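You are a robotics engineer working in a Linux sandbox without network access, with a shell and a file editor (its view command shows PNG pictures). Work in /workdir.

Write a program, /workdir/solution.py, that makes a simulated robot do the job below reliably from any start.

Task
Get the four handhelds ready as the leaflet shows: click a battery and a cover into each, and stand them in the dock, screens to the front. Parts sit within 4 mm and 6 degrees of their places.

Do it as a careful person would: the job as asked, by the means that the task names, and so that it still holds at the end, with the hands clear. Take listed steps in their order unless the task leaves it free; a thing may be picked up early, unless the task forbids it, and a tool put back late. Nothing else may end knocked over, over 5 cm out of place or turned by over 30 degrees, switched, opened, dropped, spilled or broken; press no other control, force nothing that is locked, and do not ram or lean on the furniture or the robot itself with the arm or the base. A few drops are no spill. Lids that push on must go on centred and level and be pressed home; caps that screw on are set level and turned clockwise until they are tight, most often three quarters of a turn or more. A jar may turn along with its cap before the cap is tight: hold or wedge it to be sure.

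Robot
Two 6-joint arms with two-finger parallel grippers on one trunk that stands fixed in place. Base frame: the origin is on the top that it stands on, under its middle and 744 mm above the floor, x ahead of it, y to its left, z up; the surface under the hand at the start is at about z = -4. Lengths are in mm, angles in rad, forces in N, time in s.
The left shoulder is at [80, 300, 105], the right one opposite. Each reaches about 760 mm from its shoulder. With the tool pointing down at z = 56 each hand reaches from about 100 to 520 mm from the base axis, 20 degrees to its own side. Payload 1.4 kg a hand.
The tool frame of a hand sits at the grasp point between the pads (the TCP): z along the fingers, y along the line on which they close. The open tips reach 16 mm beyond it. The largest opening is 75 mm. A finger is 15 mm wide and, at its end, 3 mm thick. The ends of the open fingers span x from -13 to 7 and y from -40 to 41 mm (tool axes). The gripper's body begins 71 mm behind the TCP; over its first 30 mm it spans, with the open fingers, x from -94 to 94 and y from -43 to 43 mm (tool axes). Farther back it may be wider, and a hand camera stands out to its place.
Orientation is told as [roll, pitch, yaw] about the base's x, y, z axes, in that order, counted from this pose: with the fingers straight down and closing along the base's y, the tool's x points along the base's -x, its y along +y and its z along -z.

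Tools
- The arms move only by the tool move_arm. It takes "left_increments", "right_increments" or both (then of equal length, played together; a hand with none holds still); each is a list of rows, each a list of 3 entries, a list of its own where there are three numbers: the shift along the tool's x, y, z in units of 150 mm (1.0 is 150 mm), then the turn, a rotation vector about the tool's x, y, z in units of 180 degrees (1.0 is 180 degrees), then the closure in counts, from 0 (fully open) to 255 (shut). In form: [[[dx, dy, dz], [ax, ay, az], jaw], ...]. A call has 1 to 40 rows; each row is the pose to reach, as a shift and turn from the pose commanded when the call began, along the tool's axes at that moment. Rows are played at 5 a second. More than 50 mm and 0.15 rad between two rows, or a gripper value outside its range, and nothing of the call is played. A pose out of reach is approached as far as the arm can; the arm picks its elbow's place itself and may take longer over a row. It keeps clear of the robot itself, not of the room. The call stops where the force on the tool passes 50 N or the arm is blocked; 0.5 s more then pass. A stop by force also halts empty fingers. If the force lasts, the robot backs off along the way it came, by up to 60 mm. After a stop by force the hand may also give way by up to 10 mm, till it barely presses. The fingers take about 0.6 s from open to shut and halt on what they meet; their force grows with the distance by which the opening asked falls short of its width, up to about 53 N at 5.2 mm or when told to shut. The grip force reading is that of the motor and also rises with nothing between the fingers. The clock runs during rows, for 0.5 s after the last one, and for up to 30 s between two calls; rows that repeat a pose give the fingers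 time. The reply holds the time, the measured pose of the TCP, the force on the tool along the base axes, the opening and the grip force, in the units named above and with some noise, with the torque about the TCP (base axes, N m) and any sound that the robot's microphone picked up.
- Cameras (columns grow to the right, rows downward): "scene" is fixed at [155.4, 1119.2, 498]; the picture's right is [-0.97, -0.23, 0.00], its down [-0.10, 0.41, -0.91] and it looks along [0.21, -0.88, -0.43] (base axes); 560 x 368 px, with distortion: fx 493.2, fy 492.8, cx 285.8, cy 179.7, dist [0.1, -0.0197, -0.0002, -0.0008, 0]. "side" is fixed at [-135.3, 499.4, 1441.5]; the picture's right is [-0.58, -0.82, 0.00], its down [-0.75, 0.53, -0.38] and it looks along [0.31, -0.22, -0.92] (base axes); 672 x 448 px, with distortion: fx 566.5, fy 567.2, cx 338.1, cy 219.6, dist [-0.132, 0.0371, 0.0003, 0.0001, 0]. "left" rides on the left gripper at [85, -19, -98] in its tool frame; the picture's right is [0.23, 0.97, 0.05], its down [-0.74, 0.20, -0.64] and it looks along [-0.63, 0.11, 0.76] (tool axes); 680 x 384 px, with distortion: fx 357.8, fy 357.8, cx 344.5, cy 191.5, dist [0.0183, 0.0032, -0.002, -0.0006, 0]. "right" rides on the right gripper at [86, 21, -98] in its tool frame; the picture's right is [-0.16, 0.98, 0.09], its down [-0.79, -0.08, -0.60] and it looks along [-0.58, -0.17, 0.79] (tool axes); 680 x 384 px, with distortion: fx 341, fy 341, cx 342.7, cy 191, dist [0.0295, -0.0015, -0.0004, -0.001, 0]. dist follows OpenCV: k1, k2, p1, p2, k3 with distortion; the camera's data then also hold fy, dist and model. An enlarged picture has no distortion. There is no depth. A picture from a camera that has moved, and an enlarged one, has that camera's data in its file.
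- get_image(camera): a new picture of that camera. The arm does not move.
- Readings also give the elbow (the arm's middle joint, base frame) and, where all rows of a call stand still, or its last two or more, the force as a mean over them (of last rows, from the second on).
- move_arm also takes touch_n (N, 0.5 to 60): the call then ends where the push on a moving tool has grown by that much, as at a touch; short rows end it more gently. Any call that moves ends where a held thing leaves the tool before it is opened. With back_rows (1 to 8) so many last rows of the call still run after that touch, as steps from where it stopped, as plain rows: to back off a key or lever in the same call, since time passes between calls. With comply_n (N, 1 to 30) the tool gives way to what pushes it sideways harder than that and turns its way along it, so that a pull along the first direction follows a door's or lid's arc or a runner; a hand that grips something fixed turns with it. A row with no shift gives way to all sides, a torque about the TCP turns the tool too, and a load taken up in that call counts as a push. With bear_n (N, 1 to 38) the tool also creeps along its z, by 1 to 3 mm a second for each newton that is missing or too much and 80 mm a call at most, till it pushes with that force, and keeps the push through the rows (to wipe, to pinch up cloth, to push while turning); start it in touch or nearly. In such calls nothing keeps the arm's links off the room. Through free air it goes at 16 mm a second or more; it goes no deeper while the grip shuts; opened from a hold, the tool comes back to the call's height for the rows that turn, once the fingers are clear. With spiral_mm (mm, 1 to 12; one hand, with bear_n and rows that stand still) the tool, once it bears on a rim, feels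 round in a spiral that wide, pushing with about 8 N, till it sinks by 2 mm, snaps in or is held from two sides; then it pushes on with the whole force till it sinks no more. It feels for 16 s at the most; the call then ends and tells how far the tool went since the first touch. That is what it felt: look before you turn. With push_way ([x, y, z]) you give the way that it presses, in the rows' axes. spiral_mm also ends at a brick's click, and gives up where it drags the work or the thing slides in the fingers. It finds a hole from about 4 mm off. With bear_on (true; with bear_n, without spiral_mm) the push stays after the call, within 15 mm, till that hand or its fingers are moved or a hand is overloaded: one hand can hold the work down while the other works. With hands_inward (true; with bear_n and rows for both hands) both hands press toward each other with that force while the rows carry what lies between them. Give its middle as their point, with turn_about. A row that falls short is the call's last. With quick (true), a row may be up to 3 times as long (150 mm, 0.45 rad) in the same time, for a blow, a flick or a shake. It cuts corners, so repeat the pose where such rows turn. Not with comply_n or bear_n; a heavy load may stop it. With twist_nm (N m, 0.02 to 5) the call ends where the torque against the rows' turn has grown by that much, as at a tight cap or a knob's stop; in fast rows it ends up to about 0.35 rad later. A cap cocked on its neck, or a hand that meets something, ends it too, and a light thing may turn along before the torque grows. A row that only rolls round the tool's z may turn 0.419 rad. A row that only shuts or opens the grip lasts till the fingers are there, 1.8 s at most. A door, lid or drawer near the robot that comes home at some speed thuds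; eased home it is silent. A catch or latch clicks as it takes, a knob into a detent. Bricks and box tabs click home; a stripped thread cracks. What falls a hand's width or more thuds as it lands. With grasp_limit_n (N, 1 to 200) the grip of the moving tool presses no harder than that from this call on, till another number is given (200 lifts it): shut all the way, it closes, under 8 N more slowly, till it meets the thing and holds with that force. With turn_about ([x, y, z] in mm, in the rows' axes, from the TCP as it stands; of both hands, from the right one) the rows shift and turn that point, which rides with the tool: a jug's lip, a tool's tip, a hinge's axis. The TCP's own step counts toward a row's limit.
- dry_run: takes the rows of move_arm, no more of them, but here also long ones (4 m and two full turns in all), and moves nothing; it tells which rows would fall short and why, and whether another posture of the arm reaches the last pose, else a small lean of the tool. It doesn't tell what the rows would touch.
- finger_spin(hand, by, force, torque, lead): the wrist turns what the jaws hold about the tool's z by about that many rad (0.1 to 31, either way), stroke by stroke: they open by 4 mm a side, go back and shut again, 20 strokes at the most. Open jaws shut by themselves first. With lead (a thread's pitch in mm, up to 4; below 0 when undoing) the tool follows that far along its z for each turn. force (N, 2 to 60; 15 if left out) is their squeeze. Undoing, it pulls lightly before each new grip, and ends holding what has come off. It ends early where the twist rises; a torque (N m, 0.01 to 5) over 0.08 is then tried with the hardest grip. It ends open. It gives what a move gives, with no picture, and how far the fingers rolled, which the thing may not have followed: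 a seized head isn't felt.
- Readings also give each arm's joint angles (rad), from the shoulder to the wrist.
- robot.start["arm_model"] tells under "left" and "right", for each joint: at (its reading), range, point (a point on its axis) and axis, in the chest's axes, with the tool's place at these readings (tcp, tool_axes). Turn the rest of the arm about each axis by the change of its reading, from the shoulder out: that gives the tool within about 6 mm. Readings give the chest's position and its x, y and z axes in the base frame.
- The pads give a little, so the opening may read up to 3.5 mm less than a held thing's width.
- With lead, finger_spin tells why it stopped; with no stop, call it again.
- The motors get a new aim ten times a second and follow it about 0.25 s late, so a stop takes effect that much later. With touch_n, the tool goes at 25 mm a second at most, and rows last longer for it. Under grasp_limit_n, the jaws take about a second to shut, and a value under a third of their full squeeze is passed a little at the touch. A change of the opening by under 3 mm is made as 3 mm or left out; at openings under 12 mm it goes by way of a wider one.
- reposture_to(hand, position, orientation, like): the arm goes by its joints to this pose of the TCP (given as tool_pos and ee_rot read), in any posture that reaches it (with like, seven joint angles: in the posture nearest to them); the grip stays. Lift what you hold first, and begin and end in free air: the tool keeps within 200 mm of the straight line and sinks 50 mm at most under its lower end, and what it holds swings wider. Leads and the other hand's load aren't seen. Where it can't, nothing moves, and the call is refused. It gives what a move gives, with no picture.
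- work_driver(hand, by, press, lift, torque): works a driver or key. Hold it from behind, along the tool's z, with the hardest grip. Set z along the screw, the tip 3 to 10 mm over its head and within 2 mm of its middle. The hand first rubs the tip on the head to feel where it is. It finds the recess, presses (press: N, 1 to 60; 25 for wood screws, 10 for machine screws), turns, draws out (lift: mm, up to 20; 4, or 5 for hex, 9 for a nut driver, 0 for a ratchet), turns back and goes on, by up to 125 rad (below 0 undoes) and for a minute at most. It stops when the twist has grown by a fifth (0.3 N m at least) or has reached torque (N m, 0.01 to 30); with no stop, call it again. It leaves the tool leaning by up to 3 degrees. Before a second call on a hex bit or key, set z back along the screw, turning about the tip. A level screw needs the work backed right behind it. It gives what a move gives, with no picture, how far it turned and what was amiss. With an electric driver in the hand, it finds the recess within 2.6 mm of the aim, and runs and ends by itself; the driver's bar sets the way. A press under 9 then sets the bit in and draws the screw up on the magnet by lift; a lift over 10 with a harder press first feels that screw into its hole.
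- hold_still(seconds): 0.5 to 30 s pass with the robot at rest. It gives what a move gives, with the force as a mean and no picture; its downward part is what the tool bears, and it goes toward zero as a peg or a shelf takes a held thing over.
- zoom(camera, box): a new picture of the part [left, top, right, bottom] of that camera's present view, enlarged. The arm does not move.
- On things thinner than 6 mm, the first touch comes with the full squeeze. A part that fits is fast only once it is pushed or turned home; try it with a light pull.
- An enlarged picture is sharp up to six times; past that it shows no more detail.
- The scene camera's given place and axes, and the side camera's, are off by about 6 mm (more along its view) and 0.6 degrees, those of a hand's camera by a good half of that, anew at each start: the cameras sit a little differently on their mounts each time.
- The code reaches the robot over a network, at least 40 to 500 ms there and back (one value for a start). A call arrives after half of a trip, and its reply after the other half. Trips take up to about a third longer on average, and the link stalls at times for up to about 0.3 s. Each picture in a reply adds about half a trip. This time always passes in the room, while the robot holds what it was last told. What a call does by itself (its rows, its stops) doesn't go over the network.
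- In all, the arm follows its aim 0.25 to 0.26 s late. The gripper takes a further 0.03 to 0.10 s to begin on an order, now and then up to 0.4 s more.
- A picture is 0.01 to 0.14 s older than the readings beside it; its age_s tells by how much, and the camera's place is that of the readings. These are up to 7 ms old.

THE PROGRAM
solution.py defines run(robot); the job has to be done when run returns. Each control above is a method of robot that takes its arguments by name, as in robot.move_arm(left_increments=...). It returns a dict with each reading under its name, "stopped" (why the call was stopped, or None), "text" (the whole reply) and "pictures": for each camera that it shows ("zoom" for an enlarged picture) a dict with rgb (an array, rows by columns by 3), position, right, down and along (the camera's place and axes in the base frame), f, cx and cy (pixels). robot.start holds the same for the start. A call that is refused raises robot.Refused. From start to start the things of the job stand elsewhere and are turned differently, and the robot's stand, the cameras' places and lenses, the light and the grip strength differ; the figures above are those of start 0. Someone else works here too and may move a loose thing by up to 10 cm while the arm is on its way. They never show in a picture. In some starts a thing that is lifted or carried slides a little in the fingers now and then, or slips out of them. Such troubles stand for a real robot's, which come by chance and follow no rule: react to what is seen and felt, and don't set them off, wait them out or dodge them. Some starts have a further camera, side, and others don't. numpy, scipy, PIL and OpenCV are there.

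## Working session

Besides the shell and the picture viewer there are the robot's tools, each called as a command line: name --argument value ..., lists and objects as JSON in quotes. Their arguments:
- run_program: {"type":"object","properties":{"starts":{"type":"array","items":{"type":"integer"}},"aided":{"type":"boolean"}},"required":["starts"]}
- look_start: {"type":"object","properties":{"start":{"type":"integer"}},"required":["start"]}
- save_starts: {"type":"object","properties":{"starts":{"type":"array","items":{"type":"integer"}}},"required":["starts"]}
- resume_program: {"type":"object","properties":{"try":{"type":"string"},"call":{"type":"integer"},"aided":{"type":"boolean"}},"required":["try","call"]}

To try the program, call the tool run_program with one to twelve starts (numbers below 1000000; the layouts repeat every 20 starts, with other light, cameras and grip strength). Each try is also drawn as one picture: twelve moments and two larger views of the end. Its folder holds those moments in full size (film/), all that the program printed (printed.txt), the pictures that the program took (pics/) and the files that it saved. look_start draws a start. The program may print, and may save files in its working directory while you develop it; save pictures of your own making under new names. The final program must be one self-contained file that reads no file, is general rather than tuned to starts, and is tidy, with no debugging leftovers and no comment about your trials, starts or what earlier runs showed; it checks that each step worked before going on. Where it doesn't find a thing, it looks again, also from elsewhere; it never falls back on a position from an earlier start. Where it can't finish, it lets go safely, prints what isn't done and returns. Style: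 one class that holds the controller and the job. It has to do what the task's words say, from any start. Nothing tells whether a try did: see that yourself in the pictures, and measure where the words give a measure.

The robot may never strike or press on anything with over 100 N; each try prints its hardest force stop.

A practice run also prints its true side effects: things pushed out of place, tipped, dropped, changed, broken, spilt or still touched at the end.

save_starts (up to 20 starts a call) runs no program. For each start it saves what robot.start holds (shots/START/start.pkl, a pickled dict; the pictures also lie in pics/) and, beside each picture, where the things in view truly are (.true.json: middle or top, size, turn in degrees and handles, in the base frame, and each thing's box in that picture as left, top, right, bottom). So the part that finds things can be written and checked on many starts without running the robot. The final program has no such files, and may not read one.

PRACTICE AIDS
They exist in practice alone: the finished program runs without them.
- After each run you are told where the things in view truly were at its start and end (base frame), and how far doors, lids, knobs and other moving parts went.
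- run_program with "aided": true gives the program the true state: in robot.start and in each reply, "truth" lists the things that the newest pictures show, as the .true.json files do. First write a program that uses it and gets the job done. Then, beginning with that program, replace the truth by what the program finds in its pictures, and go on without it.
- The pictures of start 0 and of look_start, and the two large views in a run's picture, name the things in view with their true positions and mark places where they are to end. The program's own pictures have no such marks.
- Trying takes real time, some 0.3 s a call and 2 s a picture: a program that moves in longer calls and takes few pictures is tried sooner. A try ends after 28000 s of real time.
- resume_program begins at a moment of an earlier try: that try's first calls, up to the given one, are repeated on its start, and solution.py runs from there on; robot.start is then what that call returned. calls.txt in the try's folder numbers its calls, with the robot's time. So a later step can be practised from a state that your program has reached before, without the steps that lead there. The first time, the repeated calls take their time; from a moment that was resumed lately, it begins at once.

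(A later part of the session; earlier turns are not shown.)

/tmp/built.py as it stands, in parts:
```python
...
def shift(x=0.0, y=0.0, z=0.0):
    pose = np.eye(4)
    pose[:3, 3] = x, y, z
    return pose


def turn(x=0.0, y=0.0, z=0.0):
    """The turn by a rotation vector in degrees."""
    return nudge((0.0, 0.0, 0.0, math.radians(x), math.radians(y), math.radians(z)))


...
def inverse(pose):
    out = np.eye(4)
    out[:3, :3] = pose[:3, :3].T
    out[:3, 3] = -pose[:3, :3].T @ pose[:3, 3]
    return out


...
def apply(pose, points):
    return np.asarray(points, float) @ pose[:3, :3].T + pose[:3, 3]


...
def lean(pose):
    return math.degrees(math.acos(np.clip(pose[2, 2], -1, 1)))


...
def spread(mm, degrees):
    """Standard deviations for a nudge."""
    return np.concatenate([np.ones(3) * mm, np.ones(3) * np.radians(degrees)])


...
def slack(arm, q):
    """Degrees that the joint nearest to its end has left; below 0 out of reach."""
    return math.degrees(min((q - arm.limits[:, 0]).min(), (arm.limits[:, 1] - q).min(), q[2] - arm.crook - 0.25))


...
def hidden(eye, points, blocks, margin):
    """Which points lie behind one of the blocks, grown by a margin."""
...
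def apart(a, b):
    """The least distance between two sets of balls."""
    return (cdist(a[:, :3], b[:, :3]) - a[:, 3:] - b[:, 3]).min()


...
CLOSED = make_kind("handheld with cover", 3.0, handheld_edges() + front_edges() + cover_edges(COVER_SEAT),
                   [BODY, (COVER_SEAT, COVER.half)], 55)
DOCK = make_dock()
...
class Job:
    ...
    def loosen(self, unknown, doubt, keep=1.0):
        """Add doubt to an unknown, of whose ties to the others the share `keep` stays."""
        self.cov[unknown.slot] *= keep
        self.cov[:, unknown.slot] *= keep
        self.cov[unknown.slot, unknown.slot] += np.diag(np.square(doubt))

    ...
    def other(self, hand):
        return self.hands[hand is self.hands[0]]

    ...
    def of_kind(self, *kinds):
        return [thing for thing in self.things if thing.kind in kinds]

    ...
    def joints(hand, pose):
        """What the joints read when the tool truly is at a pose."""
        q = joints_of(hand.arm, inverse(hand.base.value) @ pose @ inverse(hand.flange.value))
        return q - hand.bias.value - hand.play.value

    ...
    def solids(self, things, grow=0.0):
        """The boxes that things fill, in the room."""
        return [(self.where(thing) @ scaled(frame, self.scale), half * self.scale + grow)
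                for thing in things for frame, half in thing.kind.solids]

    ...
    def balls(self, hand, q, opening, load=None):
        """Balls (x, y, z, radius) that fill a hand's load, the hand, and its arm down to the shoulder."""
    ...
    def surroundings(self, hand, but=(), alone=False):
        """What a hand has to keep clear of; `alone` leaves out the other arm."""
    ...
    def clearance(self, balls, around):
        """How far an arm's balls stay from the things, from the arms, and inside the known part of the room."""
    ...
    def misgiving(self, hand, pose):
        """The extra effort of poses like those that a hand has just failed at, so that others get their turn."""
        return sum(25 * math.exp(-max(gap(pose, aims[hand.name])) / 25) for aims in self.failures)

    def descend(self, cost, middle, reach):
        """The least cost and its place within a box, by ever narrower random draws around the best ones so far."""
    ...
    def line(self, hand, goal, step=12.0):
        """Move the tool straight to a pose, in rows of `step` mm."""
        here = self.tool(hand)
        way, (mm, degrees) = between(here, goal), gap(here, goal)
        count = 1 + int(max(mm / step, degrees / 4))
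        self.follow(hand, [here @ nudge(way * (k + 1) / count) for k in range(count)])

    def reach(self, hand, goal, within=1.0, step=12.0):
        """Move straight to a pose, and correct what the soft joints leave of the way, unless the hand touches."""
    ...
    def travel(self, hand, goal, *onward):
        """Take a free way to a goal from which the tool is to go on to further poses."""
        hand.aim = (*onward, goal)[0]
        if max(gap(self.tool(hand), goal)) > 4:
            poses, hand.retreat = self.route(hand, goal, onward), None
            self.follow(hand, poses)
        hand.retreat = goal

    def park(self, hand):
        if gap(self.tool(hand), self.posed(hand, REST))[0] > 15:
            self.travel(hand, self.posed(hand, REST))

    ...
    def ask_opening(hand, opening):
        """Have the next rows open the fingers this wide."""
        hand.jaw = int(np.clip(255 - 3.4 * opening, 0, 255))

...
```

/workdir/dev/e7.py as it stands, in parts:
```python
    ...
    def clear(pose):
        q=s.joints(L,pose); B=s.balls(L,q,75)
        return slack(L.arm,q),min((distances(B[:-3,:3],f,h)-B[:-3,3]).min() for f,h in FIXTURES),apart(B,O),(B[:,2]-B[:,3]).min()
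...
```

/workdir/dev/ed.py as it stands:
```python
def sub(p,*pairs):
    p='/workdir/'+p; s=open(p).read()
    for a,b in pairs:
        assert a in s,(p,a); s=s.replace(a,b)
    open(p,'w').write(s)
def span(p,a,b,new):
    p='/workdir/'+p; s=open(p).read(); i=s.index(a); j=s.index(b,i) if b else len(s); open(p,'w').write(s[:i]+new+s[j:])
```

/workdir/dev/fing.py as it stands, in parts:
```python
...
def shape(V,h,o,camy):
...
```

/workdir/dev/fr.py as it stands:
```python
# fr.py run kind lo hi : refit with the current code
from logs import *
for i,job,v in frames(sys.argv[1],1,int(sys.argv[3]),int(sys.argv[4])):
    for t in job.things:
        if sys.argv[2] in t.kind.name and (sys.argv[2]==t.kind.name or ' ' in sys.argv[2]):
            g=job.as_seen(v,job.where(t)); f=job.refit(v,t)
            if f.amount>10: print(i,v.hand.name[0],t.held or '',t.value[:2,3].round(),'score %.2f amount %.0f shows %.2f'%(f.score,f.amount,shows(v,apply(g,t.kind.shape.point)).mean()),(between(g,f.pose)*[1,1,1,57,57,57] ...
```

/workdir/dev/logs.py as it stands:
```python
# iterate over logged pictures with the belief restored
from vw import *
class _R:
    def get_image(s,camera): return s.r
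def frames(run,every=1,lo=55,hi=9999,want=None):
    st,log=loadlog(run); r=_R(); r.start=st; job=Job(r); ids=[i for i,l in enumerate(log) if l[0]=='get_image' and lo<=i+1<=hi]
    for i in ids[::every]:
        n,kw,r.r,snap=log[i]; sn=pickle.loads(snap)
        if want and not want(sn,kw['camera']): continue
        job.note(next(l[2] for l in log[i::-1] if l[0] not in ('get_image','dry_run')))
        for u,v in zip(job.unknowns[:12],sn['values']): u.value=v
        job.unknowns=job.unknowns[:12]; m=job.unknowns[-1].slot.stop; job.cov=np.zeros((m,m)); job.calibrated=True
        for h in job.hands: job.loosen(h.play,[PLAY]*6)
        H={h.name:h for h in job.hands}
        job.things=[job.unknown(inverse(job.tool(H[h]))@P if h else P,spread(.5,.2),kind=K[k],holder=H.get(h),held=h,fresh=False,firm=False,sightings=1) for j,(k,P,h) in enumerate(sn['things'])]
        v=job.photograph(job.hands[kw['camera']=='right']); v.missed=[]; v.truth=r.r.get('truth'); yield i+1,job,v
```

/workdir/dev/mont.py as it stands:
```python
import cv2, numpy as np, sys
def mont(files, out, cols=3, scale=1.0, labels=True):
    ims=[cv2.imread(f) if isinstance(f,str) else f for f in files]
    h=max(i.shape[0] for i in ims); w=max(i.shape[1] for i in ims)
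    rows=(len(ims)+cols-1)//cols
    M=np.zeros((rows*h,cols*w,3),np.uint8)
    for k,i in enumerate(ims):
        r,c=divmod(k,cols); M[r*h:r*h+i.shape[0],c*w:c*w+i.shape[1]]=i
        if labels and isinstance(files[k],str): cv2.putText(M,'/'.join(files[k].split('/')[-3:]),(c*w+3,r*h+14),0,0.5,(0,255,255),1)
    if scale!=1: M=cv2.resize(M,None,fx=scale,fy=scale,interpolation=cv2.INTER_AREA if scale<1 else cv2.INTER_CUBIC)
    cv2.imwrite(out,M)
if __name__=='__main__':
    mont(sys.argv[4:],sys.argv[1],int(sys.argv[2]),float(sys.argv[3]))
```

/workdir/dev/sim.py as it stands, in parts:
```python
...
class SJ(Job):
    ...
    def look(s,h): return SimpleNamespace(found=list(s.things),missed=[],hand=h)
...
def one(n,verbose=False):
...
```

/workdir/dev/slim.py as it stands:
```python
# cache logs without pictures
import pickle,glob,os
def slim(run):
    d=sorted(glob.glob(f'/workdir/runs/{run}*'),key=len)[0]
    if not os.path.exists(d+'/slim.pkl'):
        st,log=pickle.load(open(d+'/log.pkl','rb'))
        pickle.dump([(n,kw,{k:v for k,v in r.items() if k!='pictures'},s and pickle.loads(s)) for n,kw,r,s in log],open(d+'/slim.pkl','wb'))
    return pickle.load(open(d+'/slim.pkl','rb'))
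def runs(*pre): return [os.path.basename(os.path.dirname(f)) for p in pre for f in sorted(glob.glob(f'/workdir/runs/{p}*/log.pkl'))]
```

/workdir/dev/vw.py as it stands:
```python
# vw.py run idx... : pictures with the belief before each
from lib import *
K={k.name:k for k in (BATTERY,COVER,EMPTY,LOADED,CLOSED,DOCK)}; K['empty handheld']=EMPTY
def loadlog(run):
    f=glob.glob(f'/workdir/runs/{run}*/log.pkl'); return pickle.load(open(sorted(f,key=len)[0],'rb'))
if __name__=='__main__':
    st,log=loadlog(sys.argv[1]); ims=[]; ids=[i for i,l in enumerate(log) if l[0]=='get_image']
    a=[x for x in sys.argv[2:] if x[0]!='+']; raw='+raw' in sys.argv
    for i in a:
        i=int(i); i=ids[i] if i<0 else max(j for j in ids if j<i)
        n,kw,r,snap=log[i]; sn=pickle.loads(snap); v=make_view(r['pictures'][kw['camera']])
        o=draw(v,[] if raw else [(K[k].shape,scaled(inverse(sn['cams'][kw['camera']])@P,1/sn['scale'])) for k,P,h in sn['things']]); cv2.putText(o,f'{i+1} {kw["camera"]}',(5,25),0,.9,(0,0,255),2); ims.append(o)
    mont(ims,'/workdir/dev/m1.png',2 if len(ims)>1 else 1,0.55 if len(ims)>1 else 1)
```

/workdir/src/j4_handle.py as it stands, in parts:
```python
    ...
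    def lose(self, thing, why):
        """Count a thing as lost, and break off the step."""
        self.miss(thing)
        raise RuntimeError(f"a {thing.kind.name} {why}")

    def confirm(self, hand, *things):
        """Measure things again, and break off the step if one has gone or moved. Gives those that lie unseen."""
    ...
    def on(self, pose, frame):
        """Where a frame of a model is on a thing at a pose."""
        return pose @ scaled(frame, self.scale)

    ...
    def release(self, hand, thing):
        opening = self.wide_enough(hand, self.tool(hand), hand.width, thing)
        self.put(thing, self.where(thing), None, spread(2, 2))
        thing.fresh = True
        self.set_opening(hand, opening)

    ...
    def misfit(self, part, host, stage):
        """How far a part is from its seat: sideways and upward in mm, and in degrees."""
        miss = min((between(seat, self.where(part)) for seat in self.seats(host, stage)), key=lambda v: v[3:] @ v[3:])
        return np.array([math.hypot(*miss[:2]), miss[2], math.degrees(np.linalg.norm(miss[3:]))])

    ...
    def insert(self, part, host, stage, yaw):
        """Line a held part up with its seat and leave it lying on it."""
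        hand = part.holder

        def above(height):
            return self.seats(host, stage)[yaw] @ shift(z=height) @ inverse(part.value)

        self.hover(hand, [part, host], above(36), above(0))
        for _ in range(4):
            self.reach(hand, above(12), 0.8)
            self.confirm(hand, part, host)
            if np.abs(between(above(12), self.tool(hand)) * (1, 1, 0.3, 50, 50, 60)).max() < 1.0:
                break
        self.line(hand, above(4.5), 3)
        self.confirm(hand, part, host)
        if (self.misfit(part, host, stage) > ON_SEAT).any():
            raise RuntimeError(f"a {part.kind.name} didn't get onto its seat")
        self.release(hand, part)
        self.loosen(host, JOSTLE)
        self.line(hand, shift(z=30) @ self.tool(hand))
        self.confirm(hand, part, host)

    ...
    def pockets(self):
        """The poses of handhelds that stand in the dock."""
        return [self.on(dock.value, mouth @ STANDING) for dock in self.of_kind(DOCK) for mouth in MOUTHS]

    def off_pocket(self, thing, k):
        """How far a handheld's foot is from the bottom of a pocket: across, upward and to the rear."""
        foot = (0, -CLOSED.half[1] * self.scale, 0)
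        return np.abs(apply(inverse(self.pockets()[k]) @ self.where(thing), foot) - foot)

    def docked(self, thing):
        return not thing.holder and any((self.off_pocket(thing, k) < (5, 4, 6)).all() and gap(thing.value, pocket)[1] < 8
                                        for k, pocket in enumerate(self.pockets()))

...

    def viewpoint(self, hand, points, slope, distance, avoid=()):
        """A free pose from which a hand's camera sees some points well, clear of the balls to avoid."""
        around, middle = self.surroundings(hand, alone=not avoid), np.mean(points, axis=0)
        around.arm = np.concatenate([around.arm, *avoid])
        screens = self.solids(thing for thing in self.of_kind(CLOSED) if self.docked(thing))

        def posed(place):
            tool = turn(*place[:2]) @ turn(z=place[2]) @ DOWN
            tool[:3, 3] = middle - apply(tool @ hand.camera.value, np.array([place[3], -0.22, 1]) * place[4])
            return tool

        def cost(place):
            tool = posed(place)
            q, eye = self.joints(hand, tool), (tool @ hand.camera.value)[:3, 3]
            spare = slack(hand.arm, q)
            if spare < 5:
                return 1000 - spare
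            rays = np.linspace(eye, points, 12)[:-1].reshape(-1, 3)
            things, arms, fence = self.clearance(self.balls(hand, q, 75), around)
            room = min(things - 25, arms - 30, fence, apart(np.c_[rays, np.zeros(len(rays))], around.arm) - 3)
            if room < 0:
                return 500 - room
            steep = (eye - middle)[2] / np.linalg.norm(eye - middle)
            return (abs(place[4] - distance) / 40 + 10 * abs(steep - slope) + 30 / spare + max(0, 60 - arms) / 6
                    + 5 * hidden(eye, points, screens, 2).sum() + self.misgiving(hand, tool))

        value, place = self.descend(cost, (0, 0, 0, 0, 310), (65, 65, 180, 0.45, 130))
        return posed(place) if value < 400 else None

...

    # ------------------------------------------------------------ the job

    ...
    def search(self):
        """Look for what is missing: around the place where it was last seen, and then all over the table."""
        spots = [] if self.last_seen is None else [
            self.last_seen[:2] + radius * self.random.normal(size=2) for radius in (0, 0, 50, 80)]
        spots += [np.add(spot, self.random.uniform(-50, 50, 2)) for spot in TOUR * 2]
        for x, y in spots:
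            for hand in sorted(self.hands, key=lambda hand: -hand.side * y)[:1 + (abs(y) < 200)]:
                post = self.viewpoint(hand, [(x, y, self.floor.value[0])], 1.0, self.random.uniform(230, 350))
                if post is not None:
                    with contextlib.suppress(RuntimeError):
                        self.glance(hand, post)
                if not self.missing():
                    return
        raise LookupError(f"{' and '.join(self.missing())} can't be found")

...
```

```bash
cd /workdir/dev && export OMP_NUM_THREADS=1 OPENBLAS_NUM_THREADS=1 && python vw.py 023_start54 507 507 && cp m1.png m2.png && python vw.py 023_start51 450 454 456 565 && python -c "
import cv2,numpy as np
a,b=cv2.imread('m1.png'),cv2.imread('m2.png'); b[:,b.shape[1]//2:]=0; cv2.imwrite('m1.png',np.vstack([a,b]))"; python fr.py 023_start51 dock 445 460; python fr.py 023_start51 "with cover" 449 457
```

```text
450 l  [478.   2.] score 0.82 amount 155 shows 0.67 [ 0.8 -1.7 -0.3  0.  -0.4 -0.6] [0.4 0.3 0.5 0.2 0.2 0.1]
454 l  [478.   2.] score 0.88 amount 104 shows 0.50 [-0.1  0.2  0.5  0.1 -0.4 -0.3] [0.5 0.4 0.7 0.2 0.3 0.2]
456 l  [478.   2.] score 0.86 amount 102 shows 0.51 [ 0.   0.2  0.4  0.1 -0.5 -0.4] [0.5 0.5 0.7 0.3 0.3 0.2]
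458 l  [478.   2.] score 0.90 amount 109 shows 0.47 [ 0.2  0.2  0.2  0.1 -0.5 -0.4] [0.5 0.4 0.7 0.2 0.3 0.2]
450 l right [26. -0.] score 0.87 amount 156 shows 0.69 [ -3.1 -10.3 -13.5   1.    0.2  -0.3] [0.6 0.5 0.6 0.3 0.3 0.3]
450 l  [316.  32.] score 0.99 amount 88 shows 0.66 [ 0.2  2.2 -0.4 -0.   0.2 -0.5] [0.6 0.2 0.9 0.4 0.4 0.3]
450 l  [493. 128.] score 0.98 amount 137 shows 0.76 [-1.7 -1.6 -0.6 -0.   0.9 -0. ] [0.2 0.3 0.4 0.3 0.4 0.2]
450 l  [ 311. -104.] score 0.98 amount 15 shows 0.08 [-0.2  0.  -0.2  0.   0.2 -0.3] [2.  4.5 2.  0.8 0.8 1.1]
454 l right [40. -3.] score 0.90 amount 148 shows 0.79 [ 0.5  0.2 -1.  -0.   0.1  0. ] [0.6 0.6 0.7 0.3 0.3 0.3]
454 l  [316.  32.] score 0.99 amount 88 shows 0.65 [ 0.3  0.4  0.2 -0.1  0.2 -0.3] [0.6 0.2 0.9 0.4 0.4 0.3]
454 l  [492. 128.] score 0.97 amount 137 shows 0.76 [-0.4 -0.6  0.7  0.2  0.5  0. ] [0.2 0.3 0.4 0.3 0.4 0.2]
454 l  [ 311. -104.] score 0.99 amount 15 shows 0.10 [-0.9 -0.  -0.1  0.   0.3  0.3] [2.  4.5 2.  0.8 0.8 1.2]
456 l right [40. -3.] score 0.96 amount 127 shows 0.77 [ 1.4  4.9  6.6 -0.4  0.1  0.1] [0.6 0.7 0.8 0.4 0.4 0.3]
456 l  [316.  32.] score 0.99 amount 87 shows 0.64 [ 0.2  0.4  0.2 -0.   0.2 -0.2] [0.6 0.2 0.9 0.4 0.4 0.3]
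456 l  [492. 128.] score 0.97 amount 137 shows 0.76 [-0.3 -0.5  0.7  0.2  0.4  0. ] [0.2 0.3 0.4 0.3 0.4 0.2]
456 l  [ 311. -104.] score 0.97 amount 10 shows 0.06 [-0.8 -0.  -0.   0.   0.2  0.6] [2.  4.5 2.  0.8 0.8 1.6]
```

View /workdir/dev/m1.png

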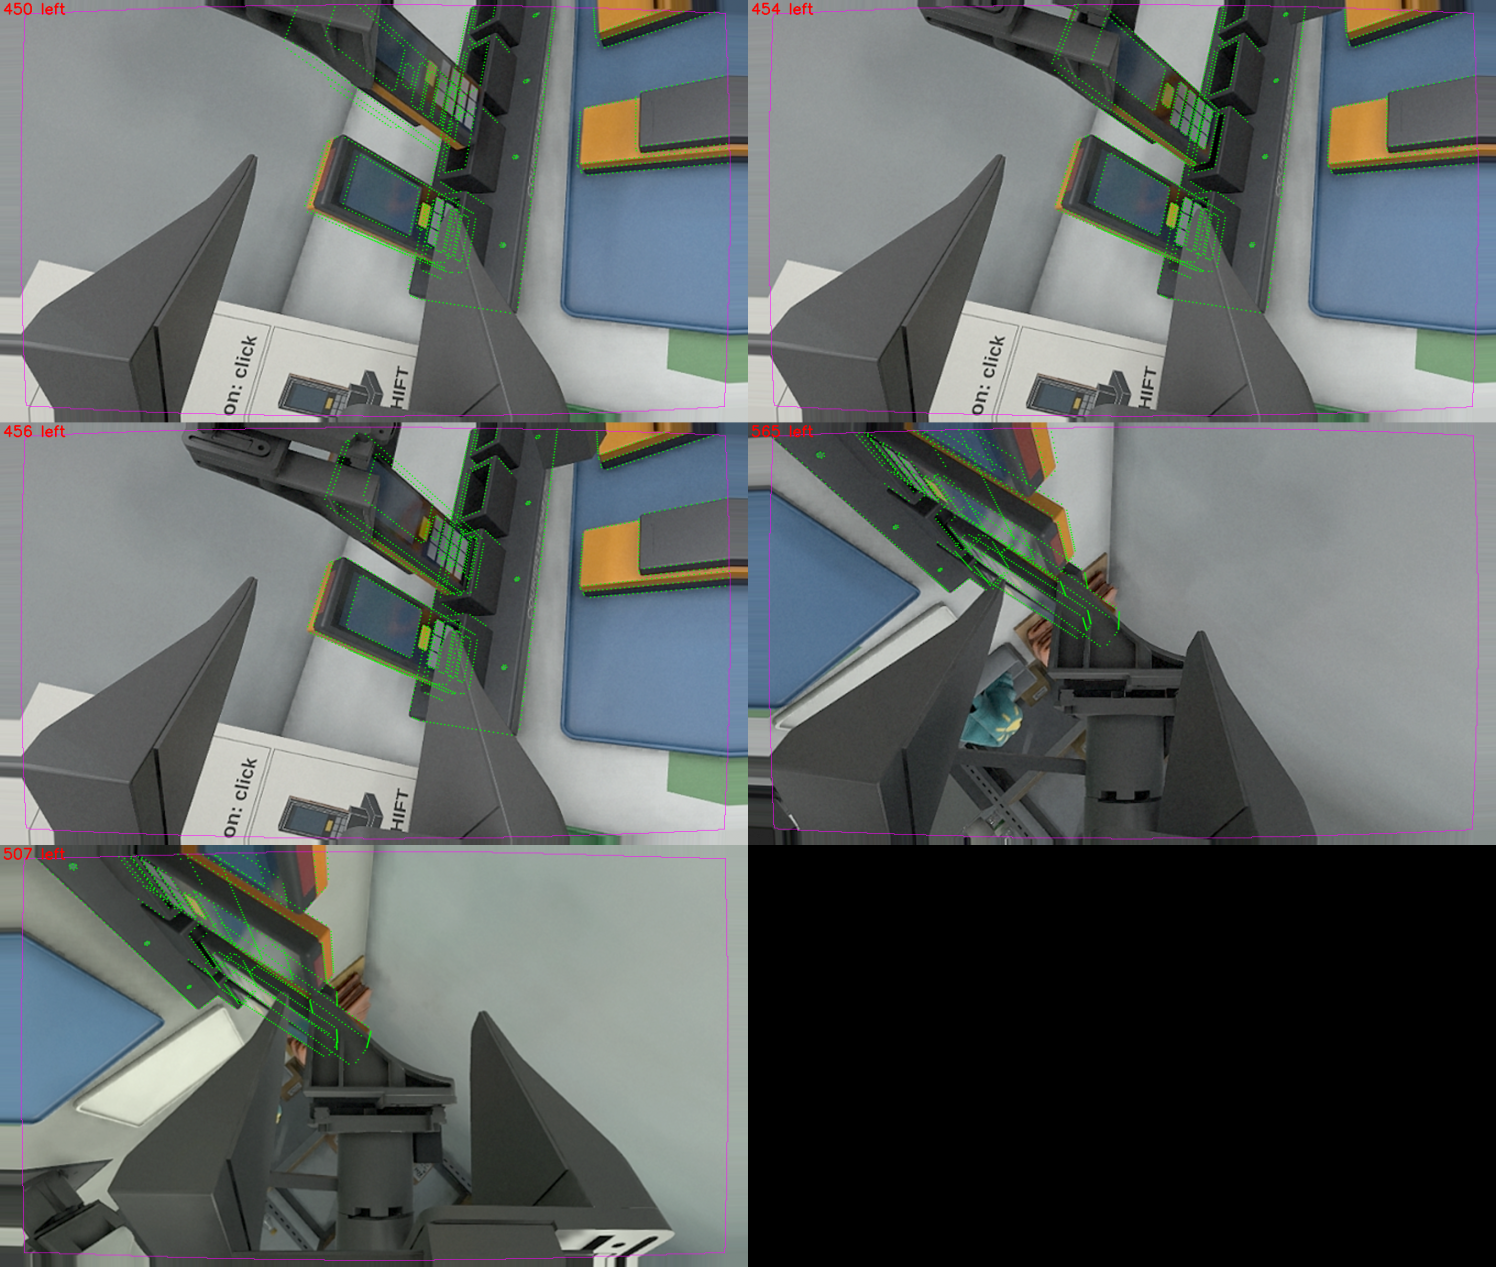

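```bash
cd /workdir/dev && export OMP_NUM_THREADS=1 OPENBLAS_NUM_THREADS=1 && python - <<'EOF'
from ed import *
span('src/j4_handle.py','''        for _ in range(4):
            self.reach(hand, above(12), 0.8)''','''        self.release(hand, part)
        self.loosen(host, JOSTLE)''','''        for attempt in range(8):
            self.reach(hand, above(12), 0.8)
            self.confirm(hand, part, host)
            if (self.misfit(part, host, stage) < (1.1 + attempt / 5, 16, 2)).all():
                self.line(hand, above(4.5), 3)
                self.confirm(hand, part, host)
                if (self.misfit(part, host, stage) < (1.4, 10, 3)).all():  # a part that is let go askew may jump off
                    break
        else:
            raise RuntimeError(f"a {part.kind.name} didn't get onto its seat")
''')
span('src/j4_handle.py','    def viewpoint(self','    # ------------------------------------------------------------ the job','''    def viewpoint(self, hand, points, way, distance, avoid=()):
        """A free pose from which a hand's camera sees some points, about from a direction and a distance,
        and clear of the balls to avoid; or None."""
        around, middle = self.surroundings(hand, alone=not avoid), np.mean(points, axis=0)
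        around.arm = np.concatenate([around.arm, *avoid])
        screens = self.solids(thing for thing in self.of_kind(CLOSED) if self.docked(thing))

        def posed(place):
            tool = turn(*place[:2]) @ turn(z=place[2]) @ DOWN
            tool[:3, 3] = middle - apply(tool @ hand.camera.value, np.r_[place[3:5], 1] * place[5])
            return tool

        def cost(place):
            tool = posed(place)
            q, eye = self.joints(hand, tool), (tool @ hand.camera.value)[:3, 3]
            spare = slack(hand.arm, q)
            if spare < 5:
                return 1000 - spare
            rays = np.linspace(eye, points, 12)[:-1].reshape(-1, 3)
            things, arms, fence = self.clearance(self.balls(hand, q, 75), around)
            room = min(things - 25, arms - 30, fence, apart(np.c_[rays, np.zeros(len(rays))], around.arm) - 3)
            if room < 0:
                return 500 - room
            fingers = [(tool @ shift(-18, y, -28), np.array([23, 8, 45])) for y in (44, -44)]
            aside = 1 - (eye - middle) @ way / np.linalg.norm(eye - middle)
            return (abs(place[5] - distance) / 40 + 20 * aside + 30 / spare + max(0, 60 - arms) / 6
                    + 5 * hidden(eye, points, screens + fingers, 2).sum() + self.misgiving(hand, tool) / 4)

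        value, place = self.descend(cost, (0, 0, 0, 0, -0.1, 310), (65, 65, 180, 0.45, 0.15, 130))
        return posed(place) if value < 400 else None

    def stand(self, thing, k):
        """Lower a handheld into a pocket of the dock while the other hand's camera watches."""
        hand, (dock,) = thing.holder, self.of_kind(DOCK)
        watcher = self.other(hand)

        def above(height, nod=0):
            return self.pockets()[k] @ shift(0, height - 43, -0.5) @ turn(x=nod) @ shift(y=43) @ inverse(thing.value)

        def within(*limits):
            self.loosen(thing, spread(1.0, 0.3))
            self.look(watcher)
            return (self.off_pocket(thing, k) < limits).all()

        self.park(watcher)
        self.travel(hand, above(60), above(0))
        self.look(hand)
        mouth = self.on(dock.value, MOUTHS[k])
        post = self.viewpoint(watcher, apply(mouth, [(x, -15, z) for x in (-30, 30) for z in (0, 50)]),
                              mouth[:3, :3] @ (0, -0.8, 0.6), 180,
                              [self.balls(hand, self.joints(hand, above(0) @ shift(z=z)), 75) for z in (0, -55)])
        if post is not None:
            self.ask_opening(watcher, 75)
            self.travel(watcher, post)
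            if self.confirm(watcher, dock):
                raise RuntimeError("the dock can't be seen")
        else:
            watcher = hand
        for attempt in range(8):
            self.reach(hand, above(38), 1.0, 6)
            if within(1.3 + attempt / 5, 48, 1.3 + attempt / 5):
                self.line(hand, above(14), 5)
                if within(4, 22, 4):
                    break
        else:
            raise RuntimeError("a handheld didn't get into its pocket")
        self.line(hand, above(-4, 2), 5)
        if not within(4, 9, 4):
            raise RuntimeError("a handheld didn't get to the bottom of its pocket")
        self.release(hand, thing)
        hand.retreat = self.tool(hand) @ shift(z=-55)
        self.line(hand, hand.retreat)
        if self.confirm(watcher, thing):
            self.lose(thing, "can't be seen in its pocket")
        if not self.docked(thing):
            raise RuntimeError("a handheld doesn't stand right")
        self.failures = []

''')
sub('src/j4_handle.py',('[(x, y, self.floor.value[0])], 1.0, self.random','[(x, y, self.floor.value[0])], EYE[2], self.random'))
EOF
cat > vp.py <<'EOF'
from sim import *
_v=Job.viewpoint; L=[]
def v(s,h,pts,way,d,av=()):
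    r=_v(s,h,pts,way,d,av)
    if r is None: L.append('none')
    else:
        e=(r@h.camera.value)[:3,3]-np.mean(pts,0); e=s.of_kind(DOCK)[0].value[:3,:3].T@e
        L.append('%s az%d el%d d%d'%(h.name[0],np.degrees(np.arctan2(e[0],-e[1])),np.degrees(np.arcsin(e[2]/np.linalg.norm(e))),np.linalg.norm(e)))
    return r
Job.viewpoint=v
for n in sys.argv[1:]:
    L.clear(); one(int(n)); print('    ',' | '.join(L))
EOF
(python vp.py 0 2 4 6 8 10 12 14 16 18 > /tmp/a.txt & python vp.py 1 3 5 7 9 11 13 15 17 19 > /tmp/b.txt; wait; cat /tmp/a.txt /tmp/b.txt | cut -c1-110)
```

```text
0 ok docked 4 calls 242 t 510 cpu 19 relays 0 1 0 blind 0 overs 4 setbacks 0 leaf 999 
     r az33 el41 d367 | l az-35 el41 d356 | r az34 el41 d366 | l az-32 el25 d380
2 ok docked 4 calls 242 t 525 cpu 22 relays 0 1 0 blind 0 overs 4 setbacks 0 leaf 999 
     r az37 el37 d425 | l az-34 el39 d342 | r az-13 el33 d437 | l az-36 el39 d343
4 ok docked 4 calls 234 t 497 cpu 21 relays 0 0 0 blind 0 overs 4 setbacks 0 leaf 115 58
     r az31 el25 d348 | r az37 el31 d334 | l az-39 el42 d389 | l az-32 el28 d362
6 ok docked 4 calls 233 t 503 cpu 12 relays 0 0 0 blind 0 overs 4 setbacks 0 leaf 999 
     l az-37 el39 d370 | r az31 el37 d368 | r az32 el37 d353 | l az-34 el30 d425
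8 ok docked 4 calls 234 t 521 cpu 23 relays 0 0 0 blind 0 overs 4 setbacks 0 leaf 999 
     r az33 el37 d395 | l az-34 el22 d389 | l az-37 el41 d355 | r az35 el42 d386
10 ok docked 4 calls 230 t 494 cpu 22 relays 0 0 0 blind 0 overs 4 setbacks 0 leaf 999 
     r az35 el39 d372 | l az-34 el45 d387 | l az-34 el43 d398 | r az34 el44 d367
12 ok docked 4 calls 232 t 517 cpu 21 relays 0 0 0 blind 0 overs 4 setbacks 0 leaf 6 1
     r az37 el35 d316 | l az-35 el34 d386 | r az38 el38 d362 | l az-33 el25 d404
14 ok docked 4 calls 232 t 493 cpu 20 relays 0 0 0 blind 0 overs 4 setbacks 0 leaf 65 165
     r az32 el36 d369 | l az-31 el40 d374 | r az32 el35 d354 | l az-31 el41 d382
16 ok docked 4 calls 230 t 501 cpu 22 relays 0 0 0 blind 0 overs 4 setbacks 0 leaf 999 
     r az42 el41 d391 | l az-37 el21 d351 | l az-35 el42 d364 | r az35 el44 d368
18 ok docked 4 calls 228 t 511 cpu 24 relays 0 0 0 blind 0 overs 4 setbacks 0 leaf 999 
     r az35 el45 d372 | r az36 el40 d373 | l az-35 el41 d360 | l az-47 el28 d405
1 ok docked 4 calls 228 t 479 cpu 21 relays 0 0 0 blind 0 overs 4 setbacks 0 leaf 999 
     r az35 el44 d380 | l az-34 el24 d386 | r az35 el35 d368 | r az34 el41 d385
3 ok docked 4 calls 242 t 523 cpu 20 relays 0 1 0 blind 0 overs 4 setbacks 0 leaf 38 73
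     r az32 el36 d357 | r az31 el43 d366 | l az-32 el42 d381 | r az31 el39 d380
5 ok docked 4 calls 242 t 520 cpu 23 relays 0 1 0 blind 0 overs 4 setbacks 0 leaf 999 
     r az36 el36 d388 | l az-36 el46 d404 | l az-35 el39 d365 | r az34 el37 d362
7 ok docked 4 calls 232 t 505 cpu 19 relays 0 0 0 blind 0 overs 4 setbacks 0 leaf 61 1
     r az36 el40 d377 | l az-32 el45 d380 | l az-32 el40 d371 | r az38 el41 d389
9 ok docked 4 calls 241 t 511 cpu 22 relays 0 1 0 blind 0 overs 4 setbacks 0 leaf 999 
     l az-35 el42 d377 | r az38 el41 d364 | l az-33 el37 d420 | r az38 el44 d373
11 ok docked 4 calls 232 t 507 cpu 21 relays 0 0 0 blind 0 overs 4 setbacks 0 leaf 73 165
     r az38 el32 d353 | l az-31 el36 d325 | l az-29 el40 d372 | r az36 el33 d390
13 ok docked 4 calls 230 t 507 cpu 23 relays 0 0 0 blind 0 overs 4 setbacks 0 leaf 999 
     r az33 el36 d344 | l az-36 el33 d334 | l az-35 el33 d335 | r az34 el32 d382
15 ok docked 4 calls 231 t 512 cpu 20 relays 0 0 0 blind 0 overs 4 setbacks 0 leaf -6 1
     l az-33 el40 d374 | r az44 el37 d381 | r az34 el32 d402 | l az-40 el39 d352
17 ok docked 4 calls 232 t 498 cpu 22 relays 0 0 0 blind 0 overs 4 setbacks 0 leaf 19 1
     r az33 el32 d363 | l az-38 el46 d401 | r az33 el41 d391 | l az-35 el36 d410
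19 ok docked 4 calls 232 t 506 cpu 22 relays 0 0 0 blind 0 overs 4 setbacks 0 leaf 35 56
     r az39 el39 d396 | r az32 el41 d421 | l az-34 el40 d369 | r az30 el37 d361
```

```bash
cd /workdir/dev && export OMP_NUM_THREADS=1 OPENBLAS_NUM_THREADS=1 && python - <<'EOF'
from ed import *
sub('src/j4_handle.py',('abs(place[5] - distance) / 40 + 20 * aside +','abs(place[5] - distance) / 20 + 60 * aside ** 2 +'))
EOF
(python vp.py 0 2 4 14 16 18 > /tmp/a.txt & python vp.py 1 3 11 13 17 19 > /tmp/b.txt; wait; cat /tmp/a.txt /tmp/b.txt | grep -v "setbacks 0" | cut -c1-110)
```

```text
     r az39 el33 d296 | l az-35 el39 d355 | r az31 el31 d339 | l az-39 el33 d383
     r az35 el38 d406 | l az-39 el38 d288 | r az-7 el19 d402 | l az-40 el28 d303
     r az34 el38 d355 | r az39 el34 d332 | l az-39 el35 d374 | l az-42 el44 d346
     r az39 el37 d354 | l az-37 el39 d355 | r az35 el32 d340 | l az-35 el41 d374
     r az43 el38 d388 | l az-38 el19 d338 | l az-38 el39 d337 | r az36 el28 d346
     r az37 el44 d358 | r az42 el31 d322 | l az-39 el34 d295 | l az-37 el28 d337
     r az38 el33 d353 | l az-37 el32 d385 | r az35 el37 d359 | r az40 el42 d367
     r az52 el45 d384 | r az40 el29 d285 | l az-36 el35 d366 | r az41 el46 d402
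     r az45 el29 d321 | l az-36 el38 d309 | l az-37 el25 d308 | r az40 el38 d378
     r az36 el31 d316 | l az-36 el33 d334 | l az-36 el32 d247 | r az34 el29 d348
     r az37 el32 d340 | l az-38 el44 d398 | r az40 el38 d351 | l az-36 el39 d406
     r az44 el31 d334 | r az44 el39 d378 | l az-36 el38 d355 | r az37 el39 d352
```

```bash
cd /workdir/dev && export OMP_NUM_THREADS=1 OPENBLAS_NUM_THREADS=1 && cat > vp2.py <<'EOF'
from lib import *
from slim import *
for run in runs(*sys.argv[1:]):
    L=[]; last=-99
    for i,(n,kw,r,sn) in enumerate(slim(run)):
        if sn:
            H=[P for k,P,h in sn['things'] if h and h!=kw['camera'] and k==CLOSED.name and abs(lean(P)-100)<12 and P[2,3]<150 and P[0,3]>400]
            D=[P for k,P,h in sn['things'] if k=='dock']
            if H and D and i-last>14:
                last=i; e=D[0][:3,:3].T@(sn['cams'][kw['camera']][:3,3]-apply(H[0],(0,-55,-15)))
                L.append('%d %s az%d el%d d%d'%(i+1,kw['camera'][0],np.degrees(np.arctan2(e[0],-e[1])),np.degrees(np.arcsin(e[2]/np.linalg.norm(e))),np.linalg.norm(e)))
    print(run[9:],' | '.join(L))
EOF
python vp2.py 023
cat > vp3.py <<'EOF'
from sim import *
_v=Job.viewpoint; _d=Job.descend
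def v(s,h,pts,way,d,av=()):
    def de(s,cost,m,r):
        R=sorted((_d(s,cost,m,r) for _ in range(3)),key=lambda x:x[0]); print('   wide ',[(round(a,1),p.round(1)) for a,p in R[:1]],[round(a,1) for a,p in R])
        R=sorted((_d(s,cost,(*m[:5],210),(*r[:5],40)) for _ in range(3)),key=lambda x:x[0]); print('   near ',[(round(a,1),p.round(1)) for a,p in R[:1]],[round(a,1) for a,p in R]); return R[0]
    Job.descend=de; r=_v(s,h,pts,way,d,av); Job.descend=_d
    if r is not None:
        e=(r@h.camera.value)[:3,3]-np.mean(pts,0); e=s.of_kind(DOCK)[0].value[:3,:3].T@e
        print('%s az%d el%d d%d'%(h.name[0],np.degrees(np.arctan2(e[0],-e[1])),np.degrees(np.arcsin(e[2]/np.linalg.norm(e))),np.linalg.norm(e)))
    return r
Job.viewpoint=v
import builtins
def print(*a,**k): 
    if a and isinstance(a[0],str) and a[0][:4] in ('   w','   n','l az','r az'): builtins.print(*[str(x).replace('np.float64','').replace('array','') for x in a],file=sys.__stdout__)
for n in sys.argv[1:]: one(int(n))
EOF
(python vp3.py 16 > /tmp/a.txt & python vp3.py 11 > /tmp/b.txt; wait; cat /tmp/a.txt /tmp/b.txt | cut -c1-130)
```

```text
41 378 r az63 el43 d357 | 425 l az-34 el44 d351 | 470 r az60 el44 d340 | 515 r az52 el40 d344
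45 364 l az-49 el43 d334 | 411 r az86 el33 d335 | 456 l az-38 el44 d344 | 525 r az65 el43 d402
49 369 l az-79 el33 d343 | 411 r az90 el29 d316 | 459 l az-45 el43 d363 | 505 r az50 el37 d366
51 404 r az49 el42 d339 | 454 l az-49 el44 d328 | 471 l az-85 el33 d360 | 517 r az50 el37 d300 | 565 l az-86 el32 d342
53 363 r az46 el42 d330 | 410 l az-51 el43 d332 | 458 r az43 el42 d370 | 504 l az-54 el44 d326 | 525 l az-82 el33 d339
54 369 r az64 el43 d321 | 416 l az-45 el43 d350 | 462 r az44 el43 d337 | 507 l az-84 el31 d324
56 374 r az49 el42 d314 | 422 l az-54 el43 d325 | 466 r az50 el39 d299 | 511 l az-57 el44 d320 | 528 l az-82 el35 d345 | 544 l az-56 el16 d289 | 581 r az43 el42 d323
57 398 r az59 el43 d304 | 443 l az-42 el43 d343 | 492 r az52 el43 d334 | 539 l az-49 el41 d421
58 337 r az44 el34 d260 | 380 r az57 el41 d311 | 429 l az-44 el44 d345 | 474 l az-84 el34 d341
59 
   wide  [((10.6), ([ 56.4,   0.6, -21.5,   0.1,  -0.2, 349.3]))] [(10.6), (11.6), (12.6)]
   near  [((11.7), ([ 65. , -11.1, -15.6,   0. ,  -0.2, 239.5]))] [(11.7), (12.6), (19.3)]
r az42 el25 d245
   wide  [((11.4), ([-56. , -18.3,  -4.2,   0.1,  -0.2, 332.9]))] [(11.4), (11.4), (14.0)]
   near  [((9.0), ([-35.8, -14.4,  13.2,  -0.4,  -0.2, 241.2]))] [(9.0), (14.8), (22.1)]
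l az-40 el22 d271
   wide  [((9.5), ([-63.8, -22. ,  -2.9,   0.3,  -0.2, 321.7]))] [(9.5), (10.0), (11.6)]
   near  [((8.0), ([-64.7, -16.8,  61. ,  -0.3,  -0.2, 212.4]))] [(8.0), (9.4), (27.8)]
l az-42 el34 d227
   wide  [((9.5), ([ 60.1, -13.2, -11. ,  -0.2,  -0.2, 335.9]))] [(9.5), (9.9), (11.5)]
   near  [((18.1), ([ 41.1, -23.9,  -2.3,   0.3,  -0.2, 234.6]))] [(18.1), (19.2), (21.8)]
r az33 el11 d250
16 ok docked 4 calls 230 t 503 cpu 26 relays 0 0 0 blind 0 overs 4 setbacks 0 leaf 999 
   wide  [((9.2), ([ 61.9, -11.5, -37.6,   0.3,  -0.2, 274.3]))] [(9.2), (9.8), (10.6)]
   near  [((12.5), ([ 53.5,  -8. ,  -5.7,   0.2,  -0.2, 249.1]))] [(12.5), (14.2), (30.8)]
r az44 el25 d260
   wide  [((5.9), ([-37.5,  -8.3,  36.4,  -0.4,  -0.2, 264.1]))] [(5.9), (8.6), (8.7)]
   near  [((6.2), ([-30.2, -20.9,  16.3,  -0.4,  -0.2, 248. ]))] [(6.2), (7.0), (8.2)]
l az-35 el23 d276
   wide  [((9.8), ([-58.3, -30.8,  39.4,   0.1,  -0.2, 340.1]))] [(9.8), (10.6), (10.7)]
   near  [((5.6), ([-39.4, -11.1,  26.8,  -0.4,  -0.2, 214.4]))] [(5.6), (5.7), (6.9)]
l az-39 el27 d240
   wide  [((5.5), ([-37.5,  -7.2,  30.2,  -0.4,  -0.2, 245.4]))] [(5.5), (6.3), (8.3)]
   near  [((5.2), ([-34.2, -16.2,  23.3,  -0.4,  -0.2, 229.9]))] [(5.2), (6.3), (6.7)]
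l az-36 el26 d258
11 ok docked 4 calls 232 t 505 cpu 25 relays 0 0 0 blind 0 overs 4 setbacks 0 leaf 73 165
```

```bash
cd /workdir/dev && export OMP_NUM_THREADS=1 OPENBLAS_NUM_THREADS=1 && grep -n "" ../runs/023_start57/trace.txt | sed -n '/#29[0-9] /,/#36[0-9] /p' | cut -d: -f2- | cut -c1-110 | head -40; python fr.py 023_start57 cover 300 346 | grep right; cat crop.py; python vw.py 023_start57 303 309 312 322
```

```text
#292 t378 PICK R cove[270, -331, 0] g(-90,-10,y5)
#300 t389 INSERT cove[270, -333, 46] battH[232, 183, 6]  1
   #303 slid [3.2 1.8 8.5 1.  0.2 0.4]
   #307 held not seen by right [(0.4, 58), (0.73, 62)]
   #310 r F [-0.9  4.5 11.1] z 39.1 op 44.5
   #311 held not seen by right [(0.43, 59), (0.73, 63)]
   #312 r F [-2.3 -4.1  9.2] z 39.5 op 44.5
   #313 r F [ 0.5  4.9 13.4] z 39.3 op 44.5
   #314 held not seen by right [(0.41, 58), (0.75, 62)]
   #315 r F [-1.1 -4.1 11.1] z 39.7 op 44.5
   #316 held not seen by right [(0.43, 59), (0.75, 61)]
   #317 r F [-2.1  1.3 23.4] z 37.8 op 44.5
   #318 held not seen by right [(0.41, 58), (0.71, 60)]
   misfit [ 1.42 14.1   1.27]
Setback: a cover didn't get onto its seat.
#319 t412 INSERT cove[227, 180, 44] battH[232, 183, 6]  1
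   #322 held not seen by right [(0.47, 60), (0.69, 60)]
   #326 held not seen by right [(0.51, 58), (0.77, 68)]
   #328 held not seen by right [(0.44, 59), (0.77, 59)]
   #332 held not seen by right [(0.45, 59), (0.69, 62)]
   #333 r F [-1.7  2.6 15. ] z 38.6 op 44.5
   #334 held not seen by right [(0.43, 58), (0.75, 61)]
Setback: a cover didn't get onto its seat.
#335 t428 INSERT cove[229, 183, 45] battH[232, 183, 5]  1
   #338 held not seen by right [(0.61, 61), (0.73, 69)]
   #340 held not seen by right [(0.58, 60), (0.73, 69)]
   #342 held not seen by right [(0.59, 60), (0.73, 69)]
   #344 held not seen by right [(0.56, 60), (0.74, 69)]
   misfit [1.79 3.4  0.52]
#347 t439 PRESS cove[232, 187, 24] battH[230, 186, 5] 
   #355 l F [ 2.9 -0.5 15.3] z 43.8 op 14.1
   #356 l F [ 2.   1.1 22.6] z 41.8 op 14.2 heard: snap
#359 t458 PICK R coveH[281, -85, 6] g(-90,0,y5)
#370 t471 HAND_OVER coveH[282, -83, 50] [405, -16, 206, 152] g(90,-35,y36)
#388 t499 STAND coveH[405, -14, 199] 0
#405 t522 PICK L coveH[231, 186, 5] g(-90,0,y5)
#416 t537 HAND_OVER coveH[233, 186, 51] [337, 91, 155, 173] g(90,-35,y36)
   #419 slid [-0.1  1.5 -0.2 -0.2  0.4  0.1]
#433 t561 STAND coveH[334, 91, 141] 3
#452 t584 PICK R coveH[266, 19, 6] g(90,0,y-5)
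303 r right [-1. -0.] score 0.66 amount 51 shows 0.67 [-0.1  0.3  0.2  1.1  0.1  0.4] [0.1 0.1 0.3 0.4 0.7 0.2]
307 r right [2. 3.] score 0.71 amount 60 shows 0.65 [-0.9  2.4 -2.4  1.7  0.4 -0.6] [0.2 0.2 0.5 0.5 0.5 0.2]
311 r right [2. 3.] score 0.73 amount 61 shows 0.65 [-1.   2.3 -2.7  1.5  0.3 -0.5] [0.2 0.2 0.5 0.5 0.5 0.2]
314 r right [2. 3.] score 0.73 amount 61 shows 0.65 [-0.8  2.4 -2.4  1.9  0.4 -0.6] [0.2 0.2 0.4 0.4 0.5 0.2]
316 r right [2. 3.] score 0.71 amount 60 shows 0.65 [-1.   2.3 -2.7  1.6  0.4 -0.5] [0.2 0.2 0.4 0.5 0.5 0.2]
318 r right [2. 3.] score 0.71 amount 59 shows 0.65 [-1.1  2.1 -2.9  1.1  0.2 -0.5] [0.2 0.2 0.4 0.5 0.5 0.2]
322 r right [2. 3.] score 0.88 amount 52 shows 0.65 [-3.4 -1.7 -8.5  0.3  0.1 -0.2] [0.1 0.1 0.3 0.4 0.5 0.2]
326 r right [2. 3.] score 0.77 amount 68 shows 0.65 [ 0.2  1.5 -0.5  6.9 -0.4 -0. ] [0.2 0.2 0.3 0.2 0.5 0.3]
328 r right [2. 3.] score 0.76 amount 58 shows 0.65 [-1.   2.2 -2.8  1.2  0.2 -0.5] [0.2 0.2 0.5 0.5 0.5 0.2]
332 r right [2. 3.] score 0.73 amount 59 shows 0.65 [-0.8  2.4 -2.2  1.7  0.3 -0.7] [0.2 0.2 0.4 0.4 0.5 0.2]
334 r right [2. 3.] score 0.74 amount 60 shows 0.65 [-0.8  2.4 -2.2  1.7  0.4 -0.7] [0.2 0.2 0.4 0.5 0.5 0.2]
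338 r right [2. 3.] score 0.85 amount 52 shows 0.65 [-3.5 -1.7 -8.6  0.2  0.  -0.2] [0.1 0.1 0.3 0.4 0.5 0.2]
340 r right [2. 3.] score 0.86 amount 49 shows 0.65 [-1.8  1.4 -4.4 -0.2 -0.2 -0.1] [0.2 0.2 0.5 0.6 0.6 0.2]
342 r right [2. 3.] score 0.85 amount 51 shows 0.65 [-1.5  1.7 -3.9  0.3 -0.  -0.2] [0.3 0.2 0.5 0.6 0.5 0.2]
344 r right [2. 3.] score 0.83 amount 51 shows 0.65 [-3.5 -1.7 -8.6 -0.  -0.2 -0.2] [0.1 0.1 0.3 0.3 0.5 0.2]
# crop.py run x0 y0 x1 y1 k idx... : raw enlarged crops
from vw import *
st,log=loadlog(sys.argv[1]); x0,y0,x1,y1,k=map(int,sys.argv[2:7]); ims=[]
for i in sys.argv[7:]:
    n,kw,r,snap=log[int(i)-1]; v=make_view(r['pictures'][kw.get('camera') if n=='get_image' else 'zoom'])
    o=cv2.resize(np.clip(v.colour[...,:3],0,255).astype(np.uint8)[y0:y1,x0:x1,::-1],None,fx=k,fy=k,interpolation=cv2.INTER_CUBIC); ims.append((255*(o/255.)**.75).astype(np.uint8))
mont(ims,'/workdir/dev/m1.png',2 if len(ims)>1 else 1,1)
```

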